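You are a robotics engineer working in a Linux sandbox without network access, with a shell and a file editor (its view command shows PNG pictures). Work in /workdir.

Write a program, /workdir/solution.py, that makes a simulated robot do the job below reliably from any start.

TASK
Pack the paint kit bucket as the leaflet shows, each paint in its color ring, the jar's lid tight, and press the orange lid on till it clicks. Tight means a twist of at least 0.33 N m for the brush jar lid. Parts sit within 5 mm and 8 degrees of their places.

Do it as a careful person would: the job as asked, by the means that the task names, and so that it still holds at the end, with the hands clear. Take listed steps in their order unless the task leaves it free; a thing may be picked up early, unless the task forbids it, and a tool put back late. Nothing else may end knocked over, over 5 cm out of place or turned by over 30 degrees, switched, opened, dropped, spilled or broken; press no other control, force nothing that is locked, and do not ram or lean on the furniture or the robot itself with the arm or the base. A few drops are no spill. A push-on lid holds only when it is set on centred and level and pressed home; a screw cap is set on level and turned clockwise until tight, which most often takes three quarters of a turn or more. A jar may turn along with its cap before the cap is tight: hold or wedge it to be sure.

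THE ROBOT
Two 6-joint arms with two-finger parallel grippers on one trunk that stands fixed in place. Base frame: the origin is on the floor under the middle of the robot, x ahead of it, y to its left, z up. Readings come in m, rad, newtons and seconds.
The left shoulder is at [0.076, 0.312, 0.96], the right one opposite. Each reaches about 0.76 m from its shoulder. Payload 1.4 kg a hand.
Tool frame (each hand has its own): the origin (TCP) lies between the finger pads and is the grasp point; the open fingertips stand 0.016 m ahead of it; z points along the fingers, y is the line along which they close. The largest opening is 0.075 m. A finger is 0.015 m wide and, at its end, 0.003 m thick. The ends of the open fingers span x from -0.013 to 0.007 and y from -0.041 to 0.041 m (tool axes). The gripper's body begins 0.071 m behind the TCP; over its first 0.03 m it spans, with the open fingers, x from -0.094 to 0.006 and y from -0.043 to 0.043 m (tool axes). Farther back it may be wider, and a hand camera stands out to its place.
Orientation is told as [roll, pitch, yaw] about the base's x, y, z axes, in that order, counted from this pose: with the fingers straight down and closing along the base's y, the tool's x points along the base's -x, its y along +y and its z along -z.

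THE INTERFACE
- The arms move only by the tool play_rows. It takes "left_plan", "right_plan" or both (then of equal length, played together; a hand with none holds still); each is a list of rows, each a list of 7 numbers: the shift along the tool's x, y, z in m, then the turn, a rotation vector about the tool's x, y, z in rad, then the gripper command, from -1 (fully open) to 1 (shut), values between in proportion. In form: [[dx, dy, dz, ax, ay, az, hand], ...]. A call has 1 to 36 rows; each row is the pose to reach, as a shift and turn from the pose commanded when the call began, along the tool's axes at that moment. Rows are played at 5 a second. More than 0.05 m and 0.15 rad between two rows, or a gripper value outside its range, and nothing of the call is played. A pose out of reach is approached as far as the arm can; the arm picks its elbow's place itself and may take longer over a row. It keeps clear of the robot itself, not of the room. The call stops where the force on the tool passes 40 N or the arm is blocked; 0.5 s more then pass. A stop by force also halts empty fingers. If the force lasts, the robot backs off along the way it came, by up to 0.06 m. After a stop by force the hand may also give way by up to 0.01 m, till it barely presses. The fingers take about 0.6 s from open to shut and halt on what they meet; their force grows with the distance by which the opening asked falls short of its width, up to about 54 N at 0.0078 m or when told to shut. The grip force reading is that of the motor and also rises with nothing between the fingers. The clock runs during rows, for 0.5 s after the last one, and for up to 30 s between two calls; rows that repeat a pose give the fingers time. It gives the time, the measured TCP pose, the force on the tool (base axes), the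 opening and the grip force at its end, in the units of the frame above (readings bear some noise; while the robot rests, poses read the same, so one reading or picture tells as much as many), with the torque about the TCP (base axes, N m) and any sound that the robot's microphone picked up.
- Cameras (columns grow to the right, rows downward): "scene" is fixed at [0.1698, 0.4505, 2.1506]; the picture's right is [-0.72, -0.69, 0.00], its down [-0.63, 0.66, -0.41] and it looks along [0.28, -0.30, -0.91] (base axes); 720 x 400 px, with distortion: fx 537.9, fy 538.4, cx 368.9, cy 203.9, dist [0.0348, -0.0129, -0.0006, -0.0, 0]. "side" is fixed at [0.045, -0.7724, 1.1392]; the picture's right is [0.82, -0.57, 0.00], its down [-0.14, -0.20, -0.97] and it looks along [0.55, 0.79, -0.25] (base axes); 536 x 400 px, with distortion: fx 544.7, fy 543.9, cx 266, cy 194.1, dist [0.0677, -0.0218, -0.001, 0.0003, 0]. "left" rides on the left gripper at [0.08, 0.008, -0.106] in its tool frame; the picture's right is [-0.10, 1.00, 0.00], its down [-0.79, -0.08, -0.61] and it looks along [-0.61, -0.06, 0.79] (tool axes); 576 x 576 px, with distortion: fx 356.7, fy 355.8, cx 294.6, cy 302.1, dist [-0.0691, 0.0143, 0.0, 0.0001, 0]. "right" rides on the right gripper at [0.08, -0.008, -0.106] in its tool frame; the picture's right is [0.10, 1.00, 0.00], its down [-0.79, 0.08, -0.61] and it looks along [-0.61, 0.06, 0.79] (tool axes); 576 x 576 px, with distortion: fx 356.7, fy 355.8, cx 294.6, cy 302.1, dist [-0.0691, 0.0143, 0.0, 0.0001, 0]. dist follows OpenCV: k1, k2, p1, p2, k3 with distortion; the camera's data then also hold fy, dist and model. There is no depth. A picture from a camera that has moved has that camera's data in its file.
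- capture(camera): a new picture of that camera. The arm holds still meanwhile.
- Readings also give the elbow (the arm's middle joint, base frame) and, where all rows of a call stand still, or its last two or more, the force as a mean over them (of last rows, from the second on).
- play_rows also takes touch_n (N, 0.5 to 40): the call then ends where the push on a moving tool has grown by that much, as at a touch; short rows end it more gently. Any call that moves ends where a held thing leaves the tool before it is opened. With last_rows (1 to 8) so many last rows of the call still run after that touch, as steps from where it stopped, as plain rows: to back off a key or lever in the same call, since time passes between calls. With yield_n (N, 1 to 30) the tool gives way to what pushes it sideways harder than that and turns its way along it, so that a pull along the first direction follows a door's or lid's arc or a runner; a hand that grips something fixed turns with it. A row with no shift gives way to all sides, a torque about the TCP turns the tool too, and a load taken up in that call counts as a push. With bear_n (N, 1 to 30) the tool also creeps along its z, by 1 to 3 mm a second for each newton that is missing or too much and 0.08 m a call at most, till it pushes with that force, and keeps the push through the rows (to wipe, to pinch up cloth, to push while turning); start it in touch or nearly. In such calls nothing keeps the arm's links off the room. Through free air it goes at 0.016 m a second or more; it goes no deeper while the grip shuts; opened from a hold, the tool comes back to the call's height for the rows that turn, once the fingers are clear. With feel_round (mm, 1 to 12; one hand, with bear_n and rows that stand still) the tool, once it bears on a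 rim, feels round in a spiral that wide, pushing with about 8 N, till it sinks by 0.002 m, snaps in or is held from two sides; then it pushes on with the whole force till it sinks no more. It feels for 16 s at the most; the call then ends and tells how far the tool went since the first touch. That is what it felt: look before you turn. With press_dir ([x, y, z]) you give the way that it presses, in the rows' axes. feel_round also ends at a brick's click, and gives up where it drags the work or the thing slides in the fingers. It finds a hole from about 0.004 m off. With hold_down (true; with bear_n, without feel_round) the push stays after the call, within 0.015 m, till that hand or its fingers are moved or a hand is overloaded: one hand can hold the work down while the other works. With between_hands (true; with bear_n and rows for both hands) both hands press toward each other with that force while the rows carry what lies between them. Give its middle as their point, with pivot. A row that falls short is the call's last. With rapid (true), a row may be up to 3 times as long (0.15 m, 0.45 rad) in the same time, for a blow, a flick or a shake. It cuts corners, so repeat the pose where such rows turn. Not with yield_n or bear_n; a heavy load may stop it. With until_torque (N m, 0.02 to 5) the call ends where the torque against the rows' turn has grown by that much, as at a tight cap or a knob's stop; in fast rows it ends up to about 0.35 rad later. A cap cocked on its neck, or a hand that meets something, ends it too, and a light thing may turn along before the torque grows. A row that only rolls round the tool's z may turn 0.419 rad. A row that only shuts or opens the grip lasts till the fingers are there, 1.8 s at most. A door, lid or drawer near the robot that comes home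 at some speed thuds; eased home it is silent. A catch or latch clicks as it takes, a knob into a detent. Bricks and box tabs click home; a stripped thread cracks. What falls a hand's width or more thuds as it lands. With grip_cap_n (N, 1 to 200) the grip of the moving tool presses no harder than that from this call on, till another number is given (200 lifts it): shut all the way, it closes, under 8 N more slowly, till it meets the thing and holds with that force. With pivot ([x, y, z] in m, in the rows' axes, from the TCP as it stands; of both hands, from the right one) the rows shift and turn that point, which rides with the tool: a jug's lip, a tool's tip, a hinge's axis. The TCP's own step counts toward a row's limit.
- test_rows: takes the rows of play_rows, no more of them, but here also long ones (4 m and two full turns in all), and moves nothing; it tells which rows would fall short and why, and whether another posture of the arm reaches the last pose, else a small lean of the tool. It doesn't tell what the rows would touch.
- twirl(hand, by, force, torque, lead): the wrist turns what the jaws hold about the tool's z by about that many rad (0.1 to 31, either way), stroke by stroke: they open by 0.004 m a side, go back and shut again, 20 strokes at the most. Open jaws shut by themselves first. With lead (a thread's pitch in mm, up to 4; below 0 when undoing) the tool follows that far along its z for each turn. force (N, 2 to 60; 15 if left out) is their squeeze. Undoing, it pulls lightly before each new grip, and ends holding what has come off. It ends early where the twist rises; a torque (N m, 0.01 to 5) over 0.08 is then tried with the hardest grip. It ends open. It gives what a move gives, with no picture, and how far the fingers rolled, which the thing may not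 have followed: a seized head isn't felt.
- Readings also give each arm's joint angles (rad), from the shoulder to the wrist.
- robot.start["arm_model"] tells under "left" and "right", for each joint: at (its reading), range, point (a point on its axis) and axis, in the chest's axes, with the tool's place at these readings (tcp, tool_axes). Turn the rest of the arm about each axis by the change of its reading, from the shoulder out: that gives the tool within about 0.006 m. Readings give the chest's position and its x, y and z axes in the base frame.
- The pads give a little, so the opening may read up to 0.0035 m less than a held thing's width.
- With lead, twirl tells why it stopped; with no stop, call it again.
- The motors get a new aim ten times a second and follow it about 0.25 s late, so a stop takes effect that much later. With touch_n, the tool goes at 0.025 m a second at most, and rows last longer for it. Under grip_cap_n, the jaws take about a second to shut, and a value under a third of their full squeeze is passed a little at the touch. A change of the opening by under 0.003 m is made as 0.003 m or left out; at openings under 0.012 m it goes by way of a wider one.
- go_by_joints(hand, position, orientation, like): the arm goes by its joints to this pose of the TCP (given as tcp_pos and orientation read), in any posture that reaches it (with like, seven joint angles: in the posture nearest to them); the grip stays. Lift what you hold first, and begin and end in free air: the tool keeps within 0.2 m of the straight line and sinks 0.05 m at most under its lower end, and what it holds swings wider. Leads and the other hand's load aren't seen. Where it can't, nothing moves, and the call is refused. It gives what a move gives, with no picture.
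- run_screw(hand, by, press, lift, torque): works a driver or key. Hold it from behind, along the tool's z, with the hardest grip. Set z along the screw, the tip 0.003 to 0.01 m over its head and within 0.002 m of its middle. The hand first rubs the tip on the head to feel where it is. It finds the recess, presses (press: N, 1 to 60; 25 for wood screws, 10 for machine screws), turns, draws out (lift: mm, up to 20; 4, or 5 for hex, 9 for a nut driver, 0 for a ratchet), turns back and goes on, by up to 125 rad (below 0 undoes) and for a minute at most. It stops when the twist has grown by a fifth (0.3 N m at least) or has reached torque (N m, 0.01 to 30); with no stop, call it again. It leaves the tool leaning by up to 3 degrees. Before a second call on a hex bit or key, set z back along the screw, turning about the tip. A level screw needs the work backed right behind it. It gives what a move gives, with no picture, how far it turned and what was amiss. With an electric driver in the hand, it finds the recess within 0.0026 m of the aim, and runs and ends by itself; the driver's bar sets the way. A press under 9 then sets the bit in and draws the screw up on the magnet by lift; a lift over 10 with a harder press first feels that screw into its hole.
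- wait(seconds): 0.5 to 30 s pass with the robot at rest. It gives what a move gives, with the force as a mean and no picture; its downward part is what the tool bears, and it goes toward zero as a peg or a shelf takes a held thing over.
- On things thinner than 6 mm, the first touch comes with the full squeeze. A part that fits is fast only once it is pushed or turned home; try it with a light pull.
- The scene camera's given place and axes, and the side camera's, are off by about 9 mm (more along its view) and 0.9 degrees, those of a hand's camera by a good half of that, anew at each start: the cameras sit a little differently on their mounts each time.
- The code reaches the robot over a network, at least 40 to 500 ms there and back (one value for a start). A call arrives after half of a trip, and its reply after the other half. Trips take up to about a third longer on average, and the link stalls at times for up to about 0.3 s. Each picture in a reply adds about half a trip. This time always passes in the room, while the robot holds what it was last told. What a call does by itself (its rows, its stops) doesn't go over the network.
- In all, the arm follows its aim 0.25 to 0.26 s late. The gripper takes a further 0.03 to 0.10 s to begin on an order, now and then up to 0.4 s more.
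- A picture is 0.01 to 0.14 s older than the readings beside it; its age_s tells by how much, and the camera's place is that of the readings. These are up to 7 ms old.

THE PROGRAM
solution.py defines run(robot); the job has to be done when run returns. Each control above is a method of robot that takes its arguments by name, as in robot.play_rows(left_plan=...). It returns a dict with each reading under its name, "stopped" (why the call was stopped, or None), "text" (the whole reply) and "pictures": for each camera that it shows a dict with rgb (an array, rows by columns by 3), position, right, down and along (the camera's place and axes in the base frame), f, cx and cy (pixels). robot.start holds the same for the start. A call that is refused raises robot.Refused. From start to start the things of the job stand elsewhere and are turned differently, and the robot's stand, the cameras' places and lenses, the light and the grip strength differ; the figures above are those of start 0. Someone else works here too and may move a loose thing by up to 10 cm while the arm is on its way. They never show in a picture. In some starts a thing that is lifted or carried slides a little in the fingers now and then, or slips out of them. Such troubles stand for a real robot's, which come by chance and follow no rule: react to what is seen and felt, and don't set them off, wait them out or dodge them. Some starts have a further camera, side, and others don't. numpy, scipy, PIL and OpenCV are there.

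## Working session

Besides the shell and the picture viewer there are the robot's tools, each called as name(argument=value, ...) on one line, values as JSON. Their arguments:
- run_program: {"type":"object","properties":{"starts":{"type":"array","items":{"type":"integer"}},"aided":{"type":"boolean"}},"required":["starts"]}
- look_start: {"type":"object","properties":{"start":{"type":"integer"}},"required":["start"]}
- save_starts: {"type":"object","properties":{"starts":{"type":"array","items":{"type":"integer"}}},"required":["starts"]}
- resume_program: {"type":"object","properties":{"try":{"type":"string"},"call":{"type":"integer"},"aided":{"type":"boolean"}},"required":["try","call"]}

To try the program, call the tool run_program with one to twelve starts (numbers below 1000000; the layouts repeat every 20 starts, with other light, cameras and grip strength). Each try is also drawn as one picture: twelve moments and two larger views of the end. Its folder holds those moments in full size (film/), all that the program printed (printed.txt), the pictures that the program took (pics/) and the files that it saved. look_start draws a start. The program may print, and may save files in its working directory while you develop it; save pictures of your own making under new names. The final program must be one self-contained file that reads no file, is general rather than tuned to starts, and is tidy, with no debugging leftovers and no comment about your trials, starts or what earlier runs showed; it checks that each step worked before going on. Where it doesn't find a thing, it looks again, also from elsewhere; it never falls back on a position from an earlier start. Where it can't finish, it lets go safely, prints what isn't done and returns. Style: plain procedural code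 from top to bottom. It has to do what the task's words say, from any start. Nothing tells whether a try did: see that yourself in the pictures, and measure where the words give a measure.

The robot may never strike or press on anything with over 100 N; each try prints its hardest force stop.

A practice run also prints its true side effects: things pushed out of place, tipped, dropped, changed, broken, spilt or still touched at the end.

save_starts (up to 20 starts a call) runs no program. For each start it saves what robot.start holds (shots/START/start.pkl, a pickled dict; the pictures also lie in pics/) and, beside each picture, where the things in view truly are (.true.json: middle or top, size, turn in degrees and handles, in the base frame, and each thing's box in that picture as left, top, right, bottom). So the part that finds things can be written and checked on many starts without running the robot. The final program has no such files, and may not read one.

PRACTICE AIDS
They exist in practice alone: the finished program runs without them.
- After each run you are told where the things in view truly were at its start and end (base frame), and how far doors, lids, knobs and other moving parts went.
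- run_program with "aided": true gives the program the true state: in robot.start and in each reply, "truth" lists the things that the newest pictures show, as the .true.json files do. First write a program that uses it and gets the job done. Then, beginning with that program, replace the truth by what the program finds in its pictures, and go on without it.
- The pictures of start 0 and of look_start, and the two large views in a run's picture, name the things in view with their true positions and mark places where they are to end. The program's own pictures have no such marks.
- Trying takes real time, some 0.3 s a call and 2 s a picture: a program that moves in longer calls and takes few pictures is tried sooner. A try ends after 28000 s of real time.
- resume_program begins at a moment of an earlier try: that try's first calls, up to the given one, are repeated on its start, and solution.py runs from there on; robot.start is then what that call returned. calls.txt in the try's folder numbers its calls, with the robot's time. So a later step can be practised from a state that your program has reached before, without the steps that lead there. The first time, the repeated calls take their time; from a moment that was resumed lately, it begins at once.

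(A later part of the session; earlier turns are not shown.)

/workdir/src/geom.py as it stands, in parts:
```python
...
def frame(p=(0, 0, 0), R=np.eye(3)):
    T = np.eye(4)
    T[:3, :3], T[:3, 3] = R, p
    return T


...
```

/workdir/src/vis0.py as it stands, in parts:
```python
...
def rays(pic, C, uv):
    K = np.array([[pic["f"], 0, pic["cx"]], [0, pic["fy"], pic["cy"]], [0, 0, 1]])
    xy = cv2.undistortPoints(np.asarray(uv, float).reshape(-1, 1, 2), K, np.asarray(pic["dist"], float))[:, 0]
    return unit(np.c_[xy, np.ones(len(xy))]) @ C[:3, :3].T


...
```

View /workdir/tmp/a.png

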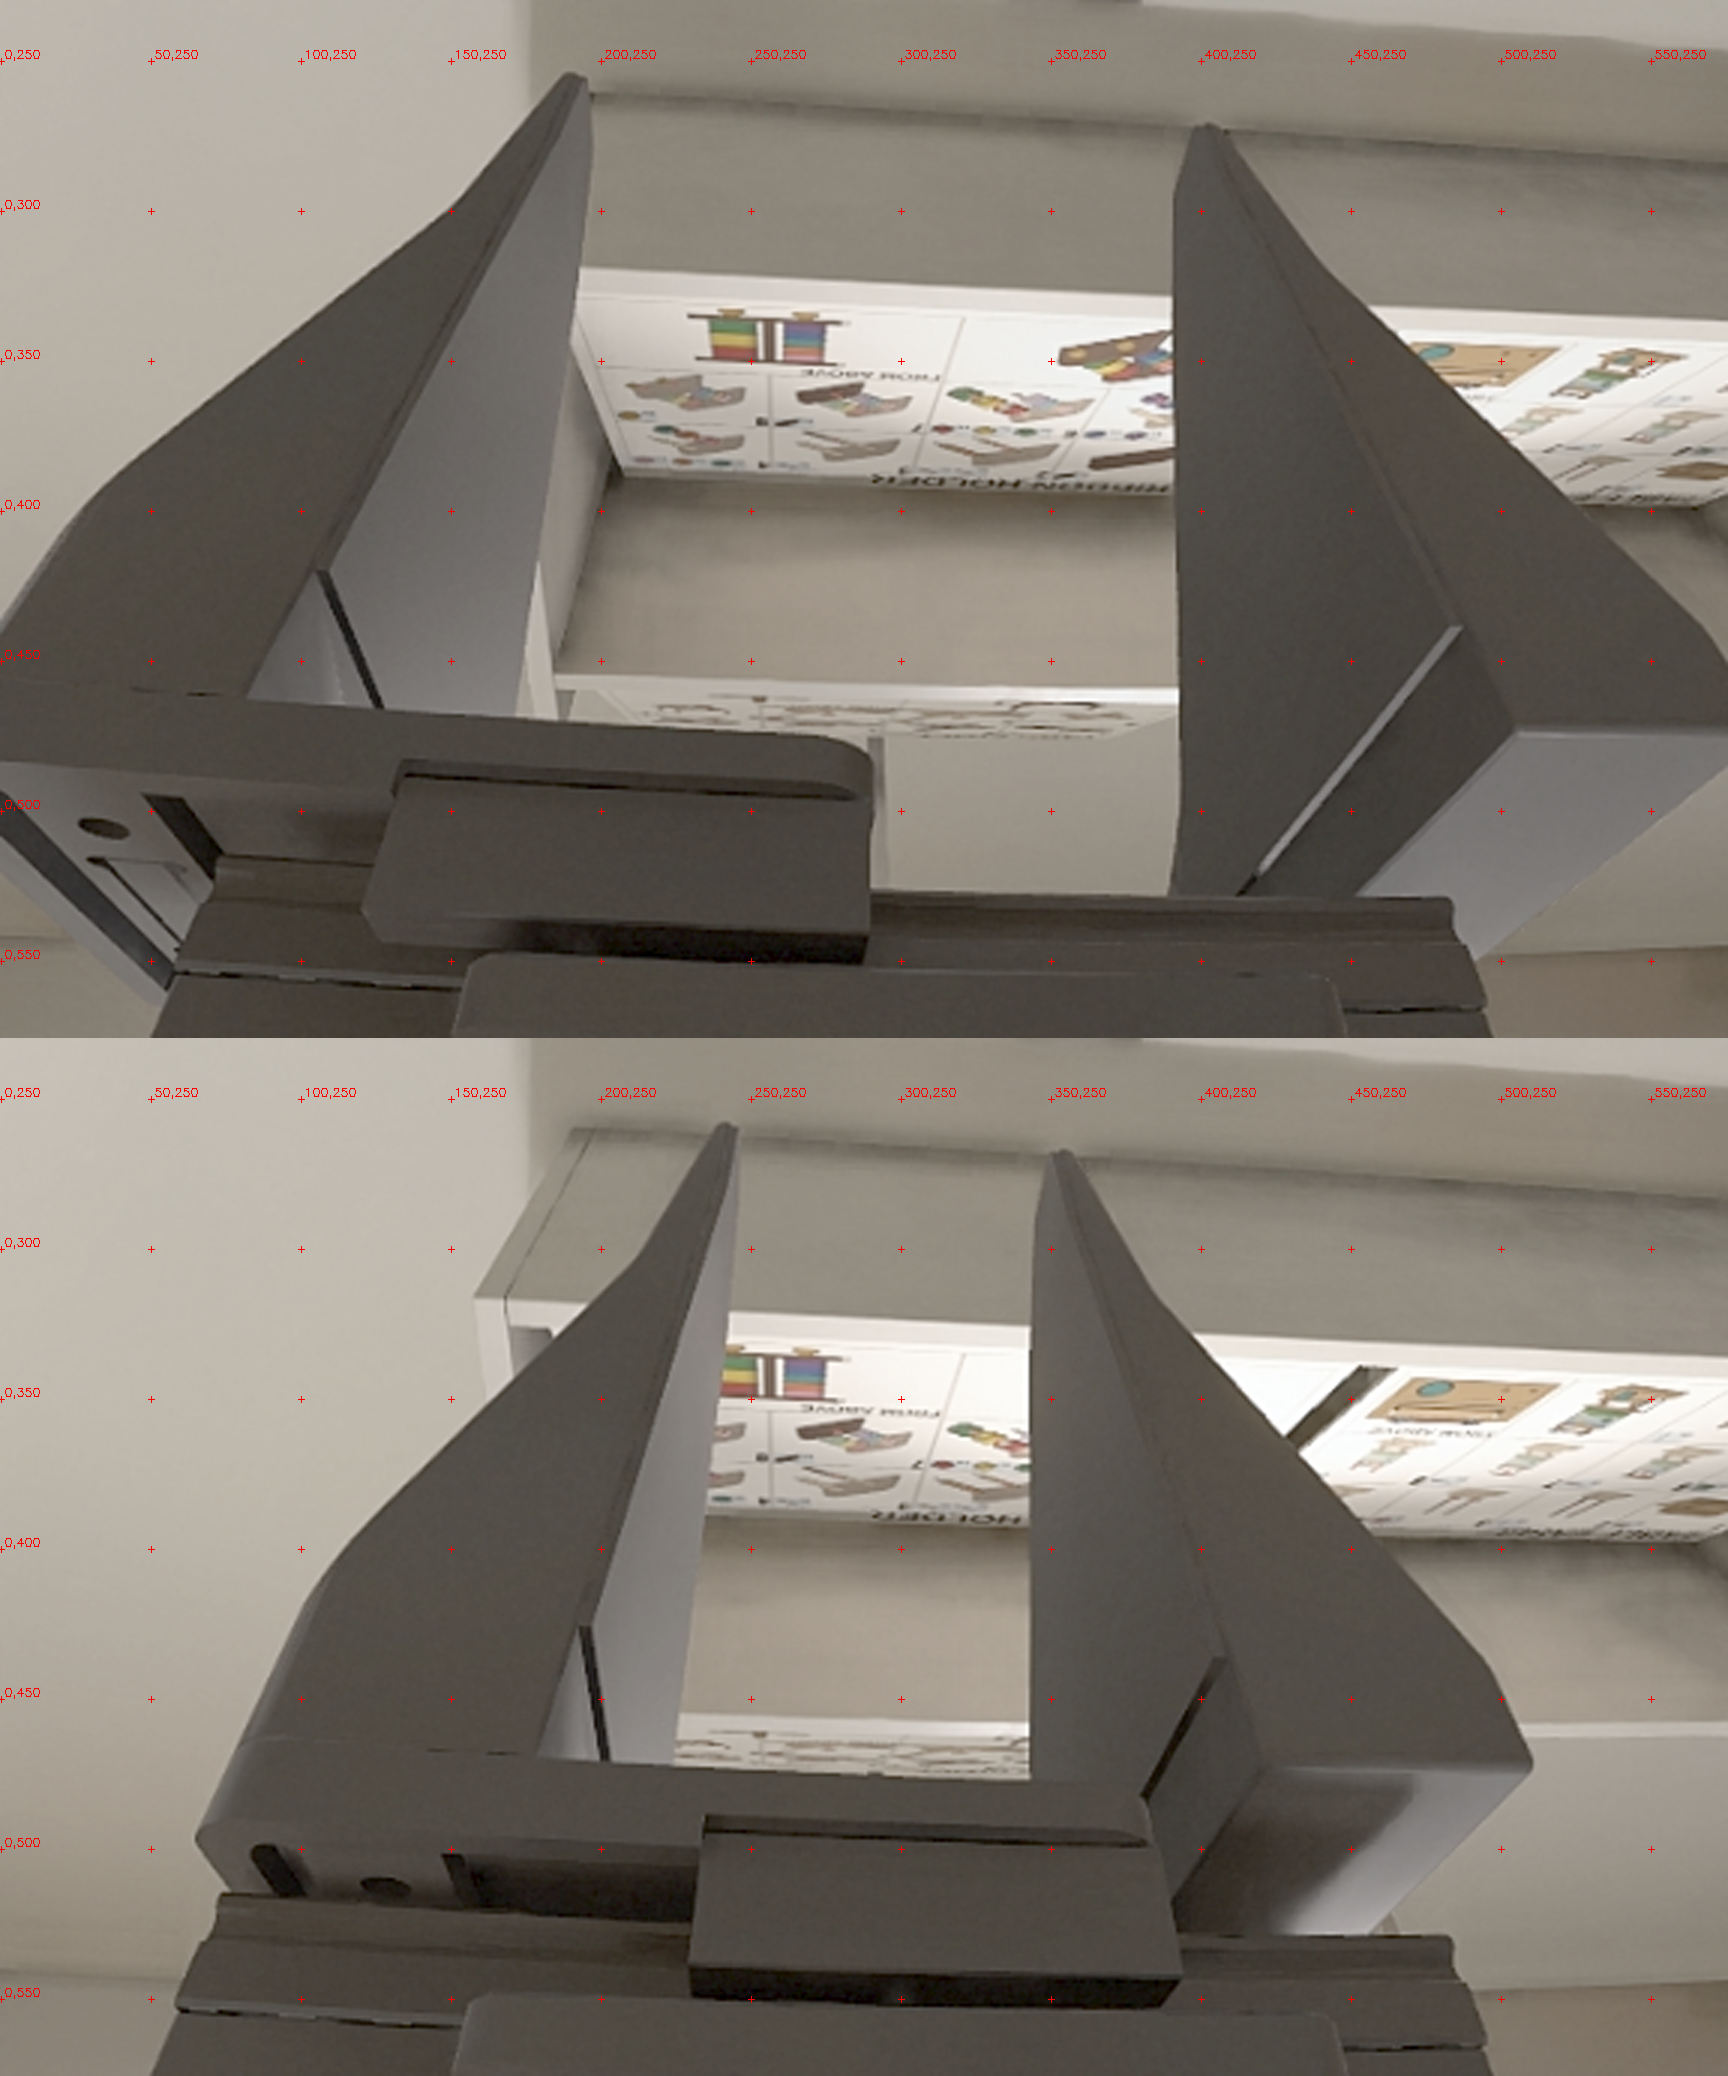

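```bash
cd /workdir; cat > tmp/t.py <<'E'
from ba import *
L=pickle.load(open('runs/006_start12/log.pkl','rb'))['log']
def mount(h):
    s=1 if h=='left' else -1
    r=np.array([-0.0975*s,0.9952,0]);a=np.array([-0.6100,-0.0598*s,0.7902]); return frame([0.0797,0.0078*s,-0.107],Rotation.from_matrix(np.c_[r,np.cross(a,r),a]).as_matrix())
M=mount('right'); pic=L[0]['pic']
A={-1:[((188.3,254),(240.3,258)),((194.7,255.7),(245.7,259.7)),((197.3,276.3),(245.7,281.3)),((152,297.3),(212,303.7)),((30.3,395.3),(114.7,400.3)),((107,420.3),(194.7,426.3)),((171,467),(224.5,471.5))],
1:[((406.3,272),(356,267.7)),((398.7,271.3),(349.7,267.3)),((391,294.7),(344.3,289.7)),((439.7,317),(385.7,315.7)),((565.3,435.7),(496.3,439.7)),((485.7,439),(406.3,436.3)),((505.3,473.7),(421.3,473)),((392.5,470),(343,466))]}
for s in A:
    for a,b in A[s]:
        r=rays(pic,M,[a,b]); t=np.linalg.lstsq(np.c_[r[0],-r[1]],np.array([0,s*0.0185,0]),rcond=None)[0]
        print(s,((M[:3,3]+r[0]*t[0])*1000).round(1))
E
python3 tmp/t.py
```

```text
-1 [ 12.7 -39.2   3. ]
-1 [ 11.1 -37.5   4.8]
-1 [  1.4 -37.4   5.9]
-1 [ 10.5 -45.  -20.5]
-1 [ 12.7 -59.  -60.6]
-1 [ 11.6 -40.8 -64.5]
-1 [-42.7 -38.7 -46.9]
1 [14.3 39.   0.5]
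1 [12.3 37.6  3.9]
1 [ 1.5 37.5  3.7]
1 [  9.   47.6 -17.5]
1 [ 10.3  64.8 -61.7]
1 [ 12.5  41.7 -64.6]
1 [ 11.7  43.2 -72.2]
1 [-43.6  40.4 -43.5]
```

```bash
cd /workdir; ls; cat dev.py; cat src/geom.py
```

```text
__pycache__
dev.py
pics
runs
shots
solution.py
src
start0
tmp
import numpy as np, pickle
from scipy.spatial.transform import Rotation as Rot
np.set_printoptions(precision=4,suppress=True,linewidth=200)
R0=np.diag([-1.,1,-1])
def rod(a,t): return Rot.from_rotvec(np.array(a,float)*t).as_matrix()
def pose(r,h):
    T=np.eye(4);T[:3,:3]=Rot.from_euler('xyz',r[h+'_orientation']).as_matrix()@R0;T[:3,3]=r[h+'_tcp_pos'];return T
def mk(p,az=0,lean=0,roll=0):
    T=np.eye(4);T[:3,:3]=rod([0,0,1],np.radians(az))@rod([0,1,0],-np.radians(lean))@rod([0,0,1],np.radians(roll))@R0;T[:3,3]=p;return T
def rows(A,B,g,step=0.03):
    D=np.linalg.inv(A)@B; rv=Rot.from_matrix(D[:3,:3]).as_rotvec()
    n=int(max(np.linalg.norm(D[:3,3])/step,np.linalg.norm(rv)/0.12))+1
    return [[*(D[:3,3]*k/n),*(rv*k/n),g] for k in range(1,n+1)]
STD=('time_s','left_','right_','chest','right joints allow','left joints allow')
class Dev:
    def __init__(s,robot):
        s.r=robot; s.cmd={h:pose(robot.start,h) for h in('left','right')}; s.g={'left':-1,'right':-1}; s.last=robot.start; s.log=[]; s.n=0
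    def show(s,h,r,tag=''):
        s.last=r;T=pose(r,h);C=s.cmd[h]
        print(tag,h,'t',r['time_s'],'p',T[:3,3],'err mm',((T-C)[:3,3]*1000).round(1),'deg',np.degrees(Rot.from_matrix(T[:3,:3]@C[:3,:3].T).as_rotvec()).round(1),'F',r[h+'_ft_force'],'M',r[h+'_torque'],'op',r[h+'_opening'],r[h+'_finger_force'],'q',r[h+'_joint angles'],r['stopped'],[l for l in r['text'].split('\n') if not l.startswith(STD)])
    def go(s,h,B,g=None,step=0.03,hold=0,**k):
        if g is not None: s.g[h]=g
        R=rows(s.cmd[h],B,s.g[h],step); R+=[R[-1]]*hold
        r=s.r.play_rows(**{h+'_plan':R},**k); s.cmd[h]=B; s.show(h,r,'go')
        if r['stopped'] or 'out of reach' in r['text']: s.cmd[h]=pose(r,h)
        return r
    def cap(s,c):
        r=s.r.capture(camera=c); s.log.append(dict(cam=c,pic=r['pictures'][c],read={k:v for k,v in s.last.items() if k not in('pictures','text')},truth=r.get('truth'),cmd=dict(s.cmd)))
        return r['pictures'][c]
    def save(s): pickle.dump(s.log,open('log.pkl','wb'))
J=[0,1,3,4,5,6]
def rodm(a,t):
    K=np.array([[0,-a[2],a[1]],[a[2],0,-a[0]],[-a[1],a[0],0]]);return np.eye(3)+np.sin(t)*K+(1-np.cos(t))*K@K
class Arm:
    def __init__(s,h,st):
        m=st['arm_model'][h]; c=np.array(st['chest position'])
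        s.at=np.array(m['at'])[J]; s.rng=np.array(m['range'])[J]; s.p=np.array(m['point'])[J]+c; s.a=np.array(m['axis'])[J]; s.a/=np.linalg.norm(s.a,axis=1)[:,None]
        s.T=np.eye(4); s.T[:3,:3]=Rot.from_matrix(np.array(m['tool_axes']).T).as_matrix(); s.T[:3,3]=np.array(m['tcp'])+c
    def fk(s,q):
        R=np.eye(3);t=np.zeros(3);P=[];A=[]
        for i in range(6):
            P.append(R@s.p[i]+t);A.append(R@s.a[i])
            r=rodm(s.a[i],q[i]-s.at[i]); t=R@(s.p[i]-r@s.p[i])+t; R=R@r
        T=np.eye(4);T[:3,:3]=R@s.T[:3,:3];T[:3,3]=R@s.T[:3,3]+t
        return T,np.array(P),np.array(A)
    def ik(s,G,q=None,it=60):
        q=s.at.copy() if q is None else q.copy()
        for _ in range(it):
            T,P,A=s.fk(q); e=np.r_[G[:3,3]-T[:3,3],0.2*Rot.from_matrix(G[:3,:3]@T[:3,:3].T).as_rotvec()]
            if np.abs(e).max()<1e-6: break
            Jm=np.r_[np.cross(A,T[:3,3]-P).T,0.2*A.T]
            d=Jm.T@np.linalg.solve(Jm@Jm.T+1e-5*np.eye(6),e); d*=min(1,0.4/np.abs(d).max())
            q=np.clip(q+d,s.rng[:,0],s.rng[:,1]); q[2]=max(q[2],0.3)
        return q,np.linalg.norm(e)
class JDev(Dev):
    def __init__(s,robot):
        Dev.__init__(s,robot); s.arm={h:Arm(h,robot.start) for h in('left','right')}; s.q={h:s.arm[h].at.copy() for h in s.arm}; s.cmd={h:s.arm[h].T for h in s.arm}; s.moves=[]
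    def goq(s,h,q,g=None,hold=0,step=0.03,quiet=False,**k):
        if g is not None: s.g[h]=g
        a=s.arm[h]; B=a.fk(q)[0]; n=len(rows(s.cmd[h],B,0,step)); R=[]
        for i in range(1,n+1):
            D=np.linalg.inv(s.cmd[h])@a.fk(s.q[h]+(q-s.q[h])*i/n)[0]; R.append([*D[:3,3],*Rot.from_matrix(D[:3,:3]).as_rotvec(),s.g[h]])
        R+=[R[-1]]*hold
        r=s.r.play_rows(**{h+'_plan':R},**k); s.cmd[h]=B; s.last=r
        qm=np.array(r[h+'_joint angles'])[J]
        s.moves.append(dict(h=h,q0=s.q[h].copy(),q=q.copy(),qm=qm,T=pose(r,h),F=r[h+'_ft_force'],M=r[h+'_torque'],text=r['text'])); s.q[h]=q.copy()
        x=[l for l in r['text'].split('\n') if not l.startswith(STD)]
        if not quiet or x: print(h,'q',q.round(3),'err',((qm-q)*1000).round(0),x)
        return r
    def gop(s,h,B,**k):
        q,e=s.arm[h].ik(B,s.q[h])
        if e>1e-3 or q[2]<0.5: print('unreachable',B[:3,3],e,q); return None
        return s.goq(h,q,**k)
    def save(s): pickle.dump(dict(log=s.log,moves=s.moves,start=s.r.start),open('log.pkl','wb'))
import cv2
import numpy as np
from scipy.spatial.transform import Rotation

# ------------------------------------------------------------------ frames

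X, Y, Z = np.eye(3)
DOWN = np.diag([-1.0, 1.0, -1.0])


def frame(p=(0, 0, 0), R=np.eye(3)):
    T = np.eye(4)
    T[:3, :3], T[:3, 3] = R, p
    return T


def turn(v):
    """Rotation matrix of a rotation vector."""
    return cv2.Rodrigues(np.array(v, float))[0]


def rotvec(R):
    return Rotation.from_matrix(R[:3, :3]).as_rotvec()


def inv(T):
    return frame(-T[:3, :3].T @ T[:3, 3], T[:3, :3].T)


def apply(T, P):
    return np.asarray(P) @ T[:3, :3].T + T[:3, 3]


def nudged(T, d):
    """T shifted by d[:3] and turned about its own origin by d[3:], in the outer axes."""
    return frame(T[:3, 3] + d[:3], turn(d[3:]) @ T[:3, :3])


def gap(A, B):
    """The nudge that takes A to B."""
    return np.r_[B[:3, 3] - A[:3, 3], rotvec(B[:3, :3] @ A[:3, :3].T)]


def norm(v):
    return np.linalg.norm(v, axis=-1)


def unit(v):
    return v / np.maximum(norm(v), 1e-12)[..., None]


def yaw_of(T):
    return np.arctan2(T[1, 0] - T[0, 1], T[0, 0] + T[1, 1])


def wrap(a, period=2 * np.pi):
    return (a + period / 2) % period - period / 2
```

```bash
cd /workdir; cat src/vis0.py; cat src/shapes0.py; cat tmp/dims.json; ls tmp runs; ls start0/pics
```

```text
from geom import *

def solid(colour, hx, hy, r, z0, z1, x=0.0, y=0.0, holes=(), T=None, edges="tbs"):
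    """An upright prism over a rounded rectangle; edges names the outlines to track: top, bottom, sides."""
    a = np.linspace(0, 2 * np.pi, 24, endpoint=False)
    n = np.c_[np.cos(a), np.sin(a), 0 * a]
    d = np.abs(n[:, 0]) * (hx - r) + np.abs(n[:, 1]) * (hy - r) + r + n[:, 0] * x + n[:, 1] * y
    return dict(colour=np.array(colour, float), hx=hx, hy=hy, r=r, z0=z0, z1=z1, x=x, y=y, holes=holes, edges=edges,
                T=np.eye(4) if T is None else T, n=np.r_[n, [Z, -Z]], d=np.r_[d, z1, -z0])


def disc(colour, r, z0, z1, x=0.0, y=0.0, **more):
    return solid(colour, r, r, r, z0, z1, x, y, **more)


def outline(s, step):
    """Points round a solid's cross-section, with their outward normals."""
    ax, ay, r = s["hx"] - s["r"], s["hy"] - s["r"], s["r"]
    P, N = [], []
    for k, (sx, sy) in enumerate([(1, 1), (-1, 1), (-1, -1), (1, -1)]):
        m = max(1, int(r * np.pi / 2 / step + 0.5))
        a = (k + (np.arange(m) + 0.5) / m) * np.pi / 2
        n = np.c_[np.cos(a), np.sin(a)]
        if r > 0.002:
            P.append([sx * ax, sy * ay] + r * n)
            N.append(n)
        n = np.array([-sy, sx]) * (np.array([0, 1]) if k % 2 == 0 else np.array([1, 0])) * [1, 1]
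        n = np.array([np.cos((k + 1) * np.pi / 2), np.sin((k + 1) * np.pi / 2)])
        half = ax if k % 2 == 0 else ay
        m = int(2 * half / step)
        if m:
            t = ((np.arange(m) + 0.5) / m * 2 - 1) * half
            P.append(n * [s["hx"], s["hy"]] + t[:, None] * [-n[1], n[0]])
            N.append(np.tile(n, (m, 1)))
    return np.concatenate(P) + [s["x"], s["y"]], np.concatenate(N)


def span(s, o, D):
    """Where rays enter and leave a solid, and by which faces."""
    slope = D @ s["n"].T
    t = (s["d"] - s["n"] @ o) / np.where(np.abs(slope) < 1e-9, 1e-9, slope)
    near, far = np.where(slope < 0, t, -9.0), np.where(slope < 0, 9.0, t)
    i, j = near.argmax(1), far.argmin(1)
    k = np.arange(len(D))
    return near[k, i], far[k, j], s["n"][i], -s["n"][j]


def cast(things, o, D):
    """Distance, expected colour and owner of what unit rays D from o meet first."""
    depth, colour, owner = np.full(len(D), 9.0), np.tile(np.array(MAT, float), (len(D), 1)), np.full(len(D), -1)
    for index, thing in enumerate(things):
        for s in thing["shape"]:
            T = thing["T"] @ s["T"]
            lo, lD = apply(inv(T), o), D @ T[:3, :3]
            mid = np.array([s["x"], s["y"], (s["z0"] + s["z1"]) / 2]) - lo
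            size = norm([s["hx"], s["hy"], (s["z1"] - s["z0"]) / 2])
            k = np.flatnonzero((mid @ mid - (lD @ mid) ** 2 < size ** 2) & (lD @ mid > -size))
            if not len(k):
                continue
            t0, t1, n, _ = span(s, lo, lD[k])
            c = np.tile(s["colour"], (len(k), 1))
            for hole in s["holes"]:
                h0, h1, _, hn = span(hole, lo, lD[k])
                m = (h0 <= t0 + 1e-6) & (h1 > t0)
                t0[m], n[m], c[m] = h1[m], hn[m], hole["colour"]
            m = (t0 < t1) & (t0 > 0) & (t0 < depth[k])
            shade = 0.72 + 0.28 * (n[m] @ T[2, :3])
            depth[k[m]], colour[k[m]], owner[k[m]] = t0[m], c[m] * shade[:, None], index
    return depth, colour, owner


def project(pic, C, P):
    """Pixels of points P for a camera with the lens of pic standing at C."""
    Q = (np.asarray(P) - C[:3, 3]) @ C[:3, :3]
    z = np.maximum(Q[..., 2], 1e-3)
    x, y = Q[..., 0] / z, Q[..., 1] / z
    k1, k2, p1, p2, _ = pic["dist"]
    r = np.minimum(x * x + y * y, 2.0)
    g = 1 + k1 * r + k2 * r * r
    return np.stack([pic["f"] * (x * g + 2 * p1 * x * y + p2 * (r + 2 * x * x)) + pic["cx"],
                     pic["fy"] * (y * g + 2 * p2 * x * y + p1 * (r + 2 * y * y)) + pic["cy"]], -1)


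def rays(pic, C, uv):
    K = np.array([[pic["f"], 0, pic["cx"]], [0, pic["fy"], pic["cy"]], [0, 0, 1]])
    xy = cv2.undistortPoints(np.asarray(uv, float).reshape(-1, 1, 2), K, np.asarray(pic["dist"], float))[:, 0]
    return unit(np.c_[xy, np.ones(len(xy))]) @ C[:3, :3].T


def camera_frame(pic):
    R = Rotation.from_matrix(np.c_[pic["right"], pic["down"], pic["along"]]).as_matrix()
    return frame(pic["position"], R)


def edges_of(thing, eye, step):
    """Points and tangents, in the thing's own frame, of the edges that may show from eye."""
    P, D, tag = [], [], []
    for si, s in enumerate(thing["shape"]):
        e = apply(inv(thing["T"] @ s["T"]), eye)
        for hi, part in enumerate((s, *s["holes"])):
            p, n = outline(part, step)
            pts, dirs = [], []
            for letter, z in (("t", min(part["z1"], s["z1"])), ("b", part["z0"])):
                if letter in part["edges"]:
                    pts.append(np.c_[p, np.full(len(p), z)])
                    dirs.append(np.c_[-n[:, 1], n[:, 0], np.zeros(len(p))])
                    tag += [(si, hi, letter)] * len(p)
            if "s" in part["edges"]:
                corners = np.array([(1, 1), (-1, 1), (-1, -1), (1, -1)]) * [part["hx"] - part["r"], part["hy"] - part["r"]] + [part["x"], part["y"]]
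                v = corners - e[:2]
                ahead = np.arctan2(part["y"] - e[1], part["x"] - e[0])
                if norm(v).min() > part["r"] * 1.05:
                    for side in (1, -1):
                        a = wrap(np.arctan2(v[:, 1], v[:, 0]) - ahead) + side * np.arcsin(part["r"] / norm(v))
                        i = np.argmax(side * a)
                        q = corners[i] + side * part["r"] * np.array([-np.sin(a[i] + ahead), np.cos(a[i] + ahead)])
                        m = max(1, int((part["z1"] - part["z0"]) / step))
                        z = part["z0"] + (np.arange(m) + 0.5) / m * (part["z1"] - part["z0"])
                        pts.append(np.c_[np.tile(q, (m, 1)), z])
                        dirs.append(np.tile(Z, (m, 1)))
                        tag += [(si, hi, "s")] * m
            if pts:
                P.append(apply(s["T"], np.concatenate(pts)))
                D.append(np.concatenate(dirs) @ s["T"][:3, :3].T)
    return np.concatenate(P), np.concatenate(D), tag


def tone(rgb):
    """Log brightness and two log colour ratios: steps in them do not depend on exposure or colour cast."""
    g = np.log(np.asarray(rgb, np.float32) + 10.0)
    return np.stack([0.7 * g.mean(-1), g[..., 0] - g[..., 1], (g[..., 0] + g[..., 1]) / 2 - g[..., 2]], -1)


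def sample(image, uv):
    uv = np.asarray(uv, np.float32)
    flat = uv.reshape(len(uv), -1, 2)
    out = cv2.remap(image, flat[..., 0], flat[..., 1], cv2.INTER_LINEAR, borderMode=cv2.BORDER_REPLICATE)
    return out.reshape(uv.shape[:-1] + image.shape[2:])


def visible_edges(pic, C, things, step=0.004):
    """Model edge points that the camera should see, each with the step in tone expected across it."""
    eye = C[:3, 3]
    parts = [edges_of(t, eye, step * t.get("sparse", 1)) for t in things]
    who = np.concatenate([np.full(len(p[0]), i) for i, p in enumerate(parts)])
    local = np.concatenate([p[0] for p in parts])
    tag = np.array(sum([[a * 1000 + b * 10 + "tbs".index(c) for a, b, c in p[2]] for p in parts], []))
    P = np.concatenate([apply(t["T"], p[0]) for t, p in zip(things, parts)])
    D = np.concatenate([p[1] @ t["T"][:3, :3].T for t, p in zip(things, parts)])
    uv = project(pic, C, P)
    k = np.flatnonzero(((P - eye) @ C[:3, 2] > 0.03) & (sample(pic["clear"], uv)[:] > 250))
    if not len(k):
        return None
    along = unit(project(pic, C, P[k] + 1e-4 * D[k]) - uv[k])
    n = np.c_[-along[:, 1], along[:, 0]]
    R = rays(pic, C, np.concatenate([uv[k] + 1.2 * n, uv[k] - 1.2 * n]))
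    depth, colour, owner = (a.reshape(2, len(k), *a.shape[1:]) for a in cast(things, eye, R))
    step = tone(colour[0]) - tone(colour[1])
    far = norm(P[k] - eye)
    m = (depth.min(0) > far - 0.012) & (np.abs(depth - far).min(0) < 0.012) & (owner == who[k]).any(0) & (norm(step) > 0.06)
    k = k[m]
    return dict(who=who[k], local=local[k], P=P[k], uv=uv[k], n=n[m], step=step[m], tag=tag[k], idx=k)


def find_edges(pic, uv, n, step, reach):
    """For each point the offset along n of the edge most like the expected one, and how sure that is."""
    s = np.arange(-reach - 2, reach + 2.1, 1.0)
    t = np.c_[-n[:, 1], n[:, 0]]
    line = uv[:, None] + s[None, :, None] * n[:, None]
    rgb = sum(sample(pic["image"], line + k * t[:, None]) for k in (-1.5, 0.0, 1.5)) / 3
    f = tone(rgb)
    g = f[:, 2:] - f[:, :-2]
    size = norm(g)
    like = (g * unit(step)[:, None]).sum(-1) / np.maximum(size, 1e-6)
    raw = norm(rgb[:, 2:] - rgb[:, :-2])
    peak = np.zeros_like(raw, bool)
    peak[:, 1:-1] = (raw[:, 1:-1] >= raw[:, :-2]) & (raw[:, 1:-1] > raw[:, 2:])
    wanted = np.clip(0.3 * norm(step), 0.04, 0.25)[:, None]
    score = peak * np.clip((like - 0.3) / 0.6, 0, 1) * size ** 2 / (size ** 2 + wanted ** 2) * (sample(pic["clear"], line[:, 1:-1]) > 250)
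    i = np.clip((score * np.exp(-0.5 * (s[1:-1] / (0.8 * reach)) ** 2)).argmax(1), 1, raw.shape[1] - 2)
    k = np.arange(len(uv))
    a, b, c = raw[k, i - 1], raw[k, i], raw[k, i + 1]
    return s[1:-1][i] + np.clip(0.5 * (a - c) / np.minimum(a - 2 * b + c, -1e-6), -0.5, 0.5), score[k, i]

MAT = (125, 125, 125)
from vis0 import *
WOOD=(205,160,105); WHITE=(205,205,200); SLATE=(72,84,98); ORANGE=(215,88,32); BLACK=(28,28,30)
PAINT=dict(red=(190,32,36),orange=(215,100,22),yellow=(205,175,28),green=(40,125,52),blue=(32,72,175),purple=(110,50,160))
D0=dict(c_h=0.030,c_r=0.018,c_hx=0.005,c_hy=0.044,c_hr=0.003,c_top=0.084,c_row=0.038,c_y0=0.070,c_y1=0.026,c_y2=-0.018,c_hole=0.017,c_ring=0.021,c_jx=-0.036,c_jy=-0.066,c_jr=0.0235,c_vx=0.038,c_vy=-0.066,c_vr=0.020,c_floor=0.004,c_X=0.066,c_Y=0.096,
 t_h=0.012,t_r=0.028,t_hx=0.004,t_hy=0.027,t_top=0.034,t_sx=0.042,t_sw=0.015,t_sl=0.078,t_cy=0.063,t_cr=0.018,t_floor=0.003,t_X=0.0745,t_Y=0.1045,
 b_X=0.080,b_Y=0.110,b_r=0.032,b_h=0.122,b_w=0.003,b_led=0.088,b_x2=0.072,b_y2=0.102,b_r2=0.024,b_xi=0.069,b_yi=0.099,b_ri=0.021,b_floor=0.003,b_led0=0.085,
 l_X=0.084,l_Y=0.114,l_r=0.036,l_h=0.014,l_hx=0.007,l_hy=0.042,l_top=0.039,
 p_r=0.015,p_cr=0.013,p_sh=0.056,p_c0=0.062,p_top=0.082,p_l0=0.010,p_l1=0.036,
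 v_r=0.018,v_cr=0.015,v_sh=0.056,v_c0=0.064,v_top=0.082,
 j_r=0.021,j_nr=0.019,j_ir=0.017,j_sh=0.062,j_top=0.076,k_r=0.0225,k_h=0.016,
 d_r=0.016,d_h=0.012,d_hr=0.007,d_top=0.030,
 f_r=0.007,f_y0=0.030,f_y1=0.075,f_w=0.013,f_h=0.008,f_end=0.075,
 m_x=0.585,m_y=0.0,m_X=0.185,m_Y=0.445,bx=0.64,by=0.0)
def shapes(d):
    d=type('D',(),d); S={}
    H={n:(x,y,d.c_hole) for n,x,y in [('red',-d.c_row,d.c_y0),('orange',-d.c_row,d.c_y1),('yellow',-d.c_row,d.c_y2),('green',d.c_row,d.c_y0),('blue',d.c_row,d.c_y1),('purple',d.c_row,d.c_y2)]}
    H['jar']=(d.c_jx,d.c_jy,d.c_jr);H['varnish']=(d.c_vx,d.c_vy,d.c_vr)
    hole=lambda n,e:disc((110,80,50),H[n][2],d.c_floor,1,H[n][0],H[n][1],edges=e)
    S['caddy']=[solid(WOOD,d.c_X,d.c_Y,d.c_r,0,d.c_h,holes=[hole(n,'' if n in PAINT else 't') for n in H]),solid(WOOD,d.c_hx,d.c_hy,d.c_hr,d.c_h,d.c_top)]+[disc(c,d.c_ring,d.c_h,d.c_h+0.0003,H[n][0],H[n][1],holes=[hole(n,'t')],edges='t') for n,c in PAINT.items()]
    dark=np.array(SLATE)*0.7
    S['tray']=[solid(SLATE,d.t_X,d.t_Y,d.t_r,0,d.t_h,holes=[solid(dark,d.t_sw,d.t_sl,0,d.t_floor,1,s*d.t_sx,edges='t') for s in(1,-1)]+[disc(dark,d.t_cr,d.t_floor,1,0,s*d.t_cy,edges='t') for s in(1,-1)]),solid(SLATE,d.t_hx,d.t_hy,0.001,d.t_h,d.t_top)]
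    up=solid(WHITE,d.b_X-d.b_w,d.b_Y-d.b_w,d.b_r-d.b_w,d.b_led,1,edges='t'); low=lambda e:solid(WHITE,d.b_xi,d.b_yi,d.b_ri,d.b_floor,1,edges=e)
    S['bucket']=[solid(WHITE,d.b_X,d.b_Y,d.b_r,d.b_led0,d.b_h,holes=[up,low('')],edges='ts'),solid(WHITE,d.b_x2,d.b_y2,d.b_r2,0,d.b_led,holes=[low('tb')],edges='bs')]
    S['lid']=[solid(ORANGE,d.l_X,d.l_Y,d.l_r,0,d.l_h),solid(ORANGE,d.l_hx,d.l_hy,0.003,d.l_h,d.l_top)]
    for n,c in PAINT.items(): S[n]=[disc(c,d.p_r,0,d.p_l0,edges='bs'),disc(WHITE,d.p_r,d.p_l0,d.p_l1),disc(c,d.p_r,d.p_l1,d.p_sh,edges='s'),disc(c,d.p_cr,d.p_sh,d.p_top,edges='ts')]
    S['varnish']=[disc(WHITE,d.v_r,0,d.v_sh,edges='bs'),disc(WHITE,d.v_cr,d.v_sh,d.v_c0,edges=''),disc(BLACK,d.v_cr,d.v_c0,d.v_top)]
    J=(130,170,195); inner=lambda e:disc((40,55,65),d.j_ir,0.003,1,edges=e)
    S['jar']=[disc(J,d.j_r,0,d.j_sh,edges='bs',holes=[inner('')]),disc(J,d.j_nr,d.j_sh,d.j_top,holes=[inner('t')],edges='ts')]
    S['cap']=[disc((25,140,140),d.k_r,0,d.k_h)]
    S['dauber']=[disc((210,185,55),d.d_r,0,d.d_h),disc(WOOD,d.d_hr,d.d_h,d.d_top)]
    lying=frame((0,0,0.008),turn(-X*np.pi/2))
    S['brush']=[disc(WOOD,d.f_r,-d.f_end,d.f_y0,T=lying),solid(BLACK,d.f_w,d.f_h,0.001,d.f_y0,d.f_y1-0.012,T=lying,edges='bs'),solid(BLACK,d.f_w,0.003,0.001,d.f_y1-0.012,d.f_y1,T=lying,edges='t')]
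    S['mat']=[solid(MAT,d.m_X,d.m_Y,0,-0.003,0,d.m_x,d.m_y,edges='t')]
    S['table']=[solid((110,135,118),0.6,0.8,0,-0.02,-0.003,0.6,0,edges='')+0 if 0 else solid((110,135,118),0.6,0.8,0,-0.02,-0.003,0.6,0,edges='b')]
    S['bucket0']=(d.bx,d.by)
    return S
POS=dict(caddy=(.505,-.29),red=(.455,.253),orange=(.525,.385),yellow=(.455,.385),green=(.525,.253),blue=(.455,.187),purple=(.455,.319),varnish=(.525,.319),jar=(.525,.187),tray=(.68,-.295),brush1=(.445,-.01),brush2=(.5,-.01),dauber1=(.45,-.14),dauber2=(.515,-.14),cap=(.455,.13),lid=(.665,.285),mat=(0,0),table=(0,0))
def scene(d):
    S=shapes(d); P=dict(POS,bucket=S['bucket0'])
    return [dict(name=n,shape=S[n.rstrip('12')],T=frame((*p,0.749)),sparse=3 if n=='mat' else 100 if n=='table' else 1) for n,p in P.items()]
def prep(pic,h=None,opening=0.075):
    pic=dict(pic); pic['image']=cv2.GaussianBlur(pic['rgb'].astype('f4'),(0,0),0.6)
    H,W=pic['rgb'].shape[:2]; m=np.zeros((H,W),'u1'); m[4:-4,4:-4]=255
    if h:
        poly=[np.array([(205,238),(170,262),(0,400),(0,576),(200,576),(212,300)]),np.array([(385,250),(400,250),(576,390),(576,576),(375,576)]),np.array([(0,440),(576,440),(576,576),(0,576)])] if h=='right' else [np.array([(210,270),(190,275),(20,440),(20,576),(215,576)]),np.array([(378,255),(395,258),(576,430),(576,576),(395,576)]),np.array([(0,445),(576,445),(576,576),(0,576)])]
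        for p in poly: cv2.fillConvexPoly(m,p,0)
        if opening<0.07: m[240:]=0
    pic['clear']=m
    return pic
def draw(pic,E,off=None,w=None,k=2):
    im=cv2.resize(pic['rgb'],None,fx=k,fy=k,interpolation=cv2.INTER_CUBIC)
    im=np.ascontiguousarray(np.where(cv2.resize(pic['clear'],None,fx=k,fy=k)[...,None]>128,im,im//2+[0,0,60]).astype('u1'))
    for i,u in enumerate(E['uv']):
        c=(0,255,0) if w is None or (w[i]>0.3 and abs(off[i])<1.0) else (255,0,255) if w[i]>0.3 else (255,255,0)
        cv2.circle(im,tuple(int(round(v)) for v in (u+0.5)*k-0.5),1,c,-1)
    return im
{"c_h": 0.02788080257363513, "c_r": 0.02113262699087231, "c_hx": 0.0058067594387350915, "c_hy": 0.040493994988278, "c_hr": 0.0057023223664318294, "c_top": 0.08400278561585137, "c_row": 0.03889818151643475, "c_y0": 0.06898824747288765, "c_y1": 0.02296490918920896, "c_y2": -0.023007099128682235, "c_hole": 0.016356984813623528, "c_ring": 0.0214529050444573, "c_jx": -0.0359193723262601, "c_jy": -0.06812416098320112, "c_jr": 0.0222135839010386, "c_vx": 0.037919306329653214, "c_vy": -0.06801999419023937, "c_vr": 0.019222898449028136, "c_floor": 0.00400229034459583, "c_X": 0.06600399064106886, "c_Y": 0.09601085258289642, "t_h": 0.011429653744809065, "t_r": 0.02713352948618803, "t_hx": 0.004568246925408573, "t_hy": 0.02787515685499596, "t_top": 0.034009905368295075, "t_sx": 0.045953786511033726, "t_sw": 0.015416864827027235, "t_sl": 0.07758598751307952, "t_cy": 0.06603203075553403, "t_cr": 0.017693132672061865, "t_floor": 0.00301068938554417, "t_X": 0.07451172734962982, "t_Y": 0.10450533464326324, "b_X": 0.07942445350536306, "b_Y": 0.10941194069084698, "b_r": 0.03067263176653905, "b_h": 0.13399003626995132, "b_w": 0.0032971517779772927, "b_led": 0.09627786315948975, "b_x2": 0.07040480471265112, "b_y2":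 0.10063260383822921, "b_r2": 0.019201948820641114, "b_xi": 0.07104209120232899, "b_yi": 0.10082108747246193, "b_ri": 0.022913518241255225, "b_floor": 0.0011488550926360055, "b_led0": 0.08500248571213585, "l_X": 0.08400572275677028, "l_Y": 0.11401126920302504, "l_r": 0.03641516234224105, "l_h": 0.010777721265460987, "l_hx": 0.005284001965031024, "l_hy": 0.047373616905983636, "l_top": 0.03900735655892624, "p_r": 0.015006467196439778, "p_cr": 0.01275385234854285, "p_sh": 0.05600493805076922, "p_c0": 0.062002021379713446, "p_top": 0.0820051906713254, "p_l0": 0.014728085094158678, "p_l1": 0.04041587662665334, "v_r": 0.018003621975275507, "v_cr": 0.015481895538408386, "v_sh": 0.0560114921742025, "v_c0": 0.061545100307940796, "v_top": 0.08200275818537331, "j_r": 0.021002358714860503, "j_nr": 0.019102065426125924, "j_ir": 0.017006874352799628, "j_sh": 0.06201296675535197, "j_top": 0.07600093518175119, "k_r": 0.022503541657263787, "k_h": 0.016004683051138138, "d_r": 0.01600561602658405, "d_h": 0.012012945758197169, "d_hr": 0.006913436948451956, "d_top": 0.030009191635180902, "f_r": 0.007562977444906882, "f_y0": 0.025353881366210872, "f_y1": 0.0750080983156672, "f_w": 0.013000989939907467, "f_h": 0.008000937780041616, "f_end": 0.07500002967139385, "m_x": 0.5884893874376366, "m_y": -0.004861746682604943, "m_X": 0.18863601806847163, "m_Y": 0.43933152329549663, "bx": 0.6311334655851695, "by": -0.0049644847142949035}runs:
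002_start12
003_start0
004_start12
005_start12
006_start12

tmp:
a.png
b.png
ba.py
cams.pkl
dims.json
kerr.pkl
kerr.py
kfit.py
kin.py
m0.png
m1.png
ortho.py
show.py
t.py
000_left.json
000_left.png
000_right.json
000_right.png
000_scene.json
000_scene.png
000_side.json
000_side.png
```

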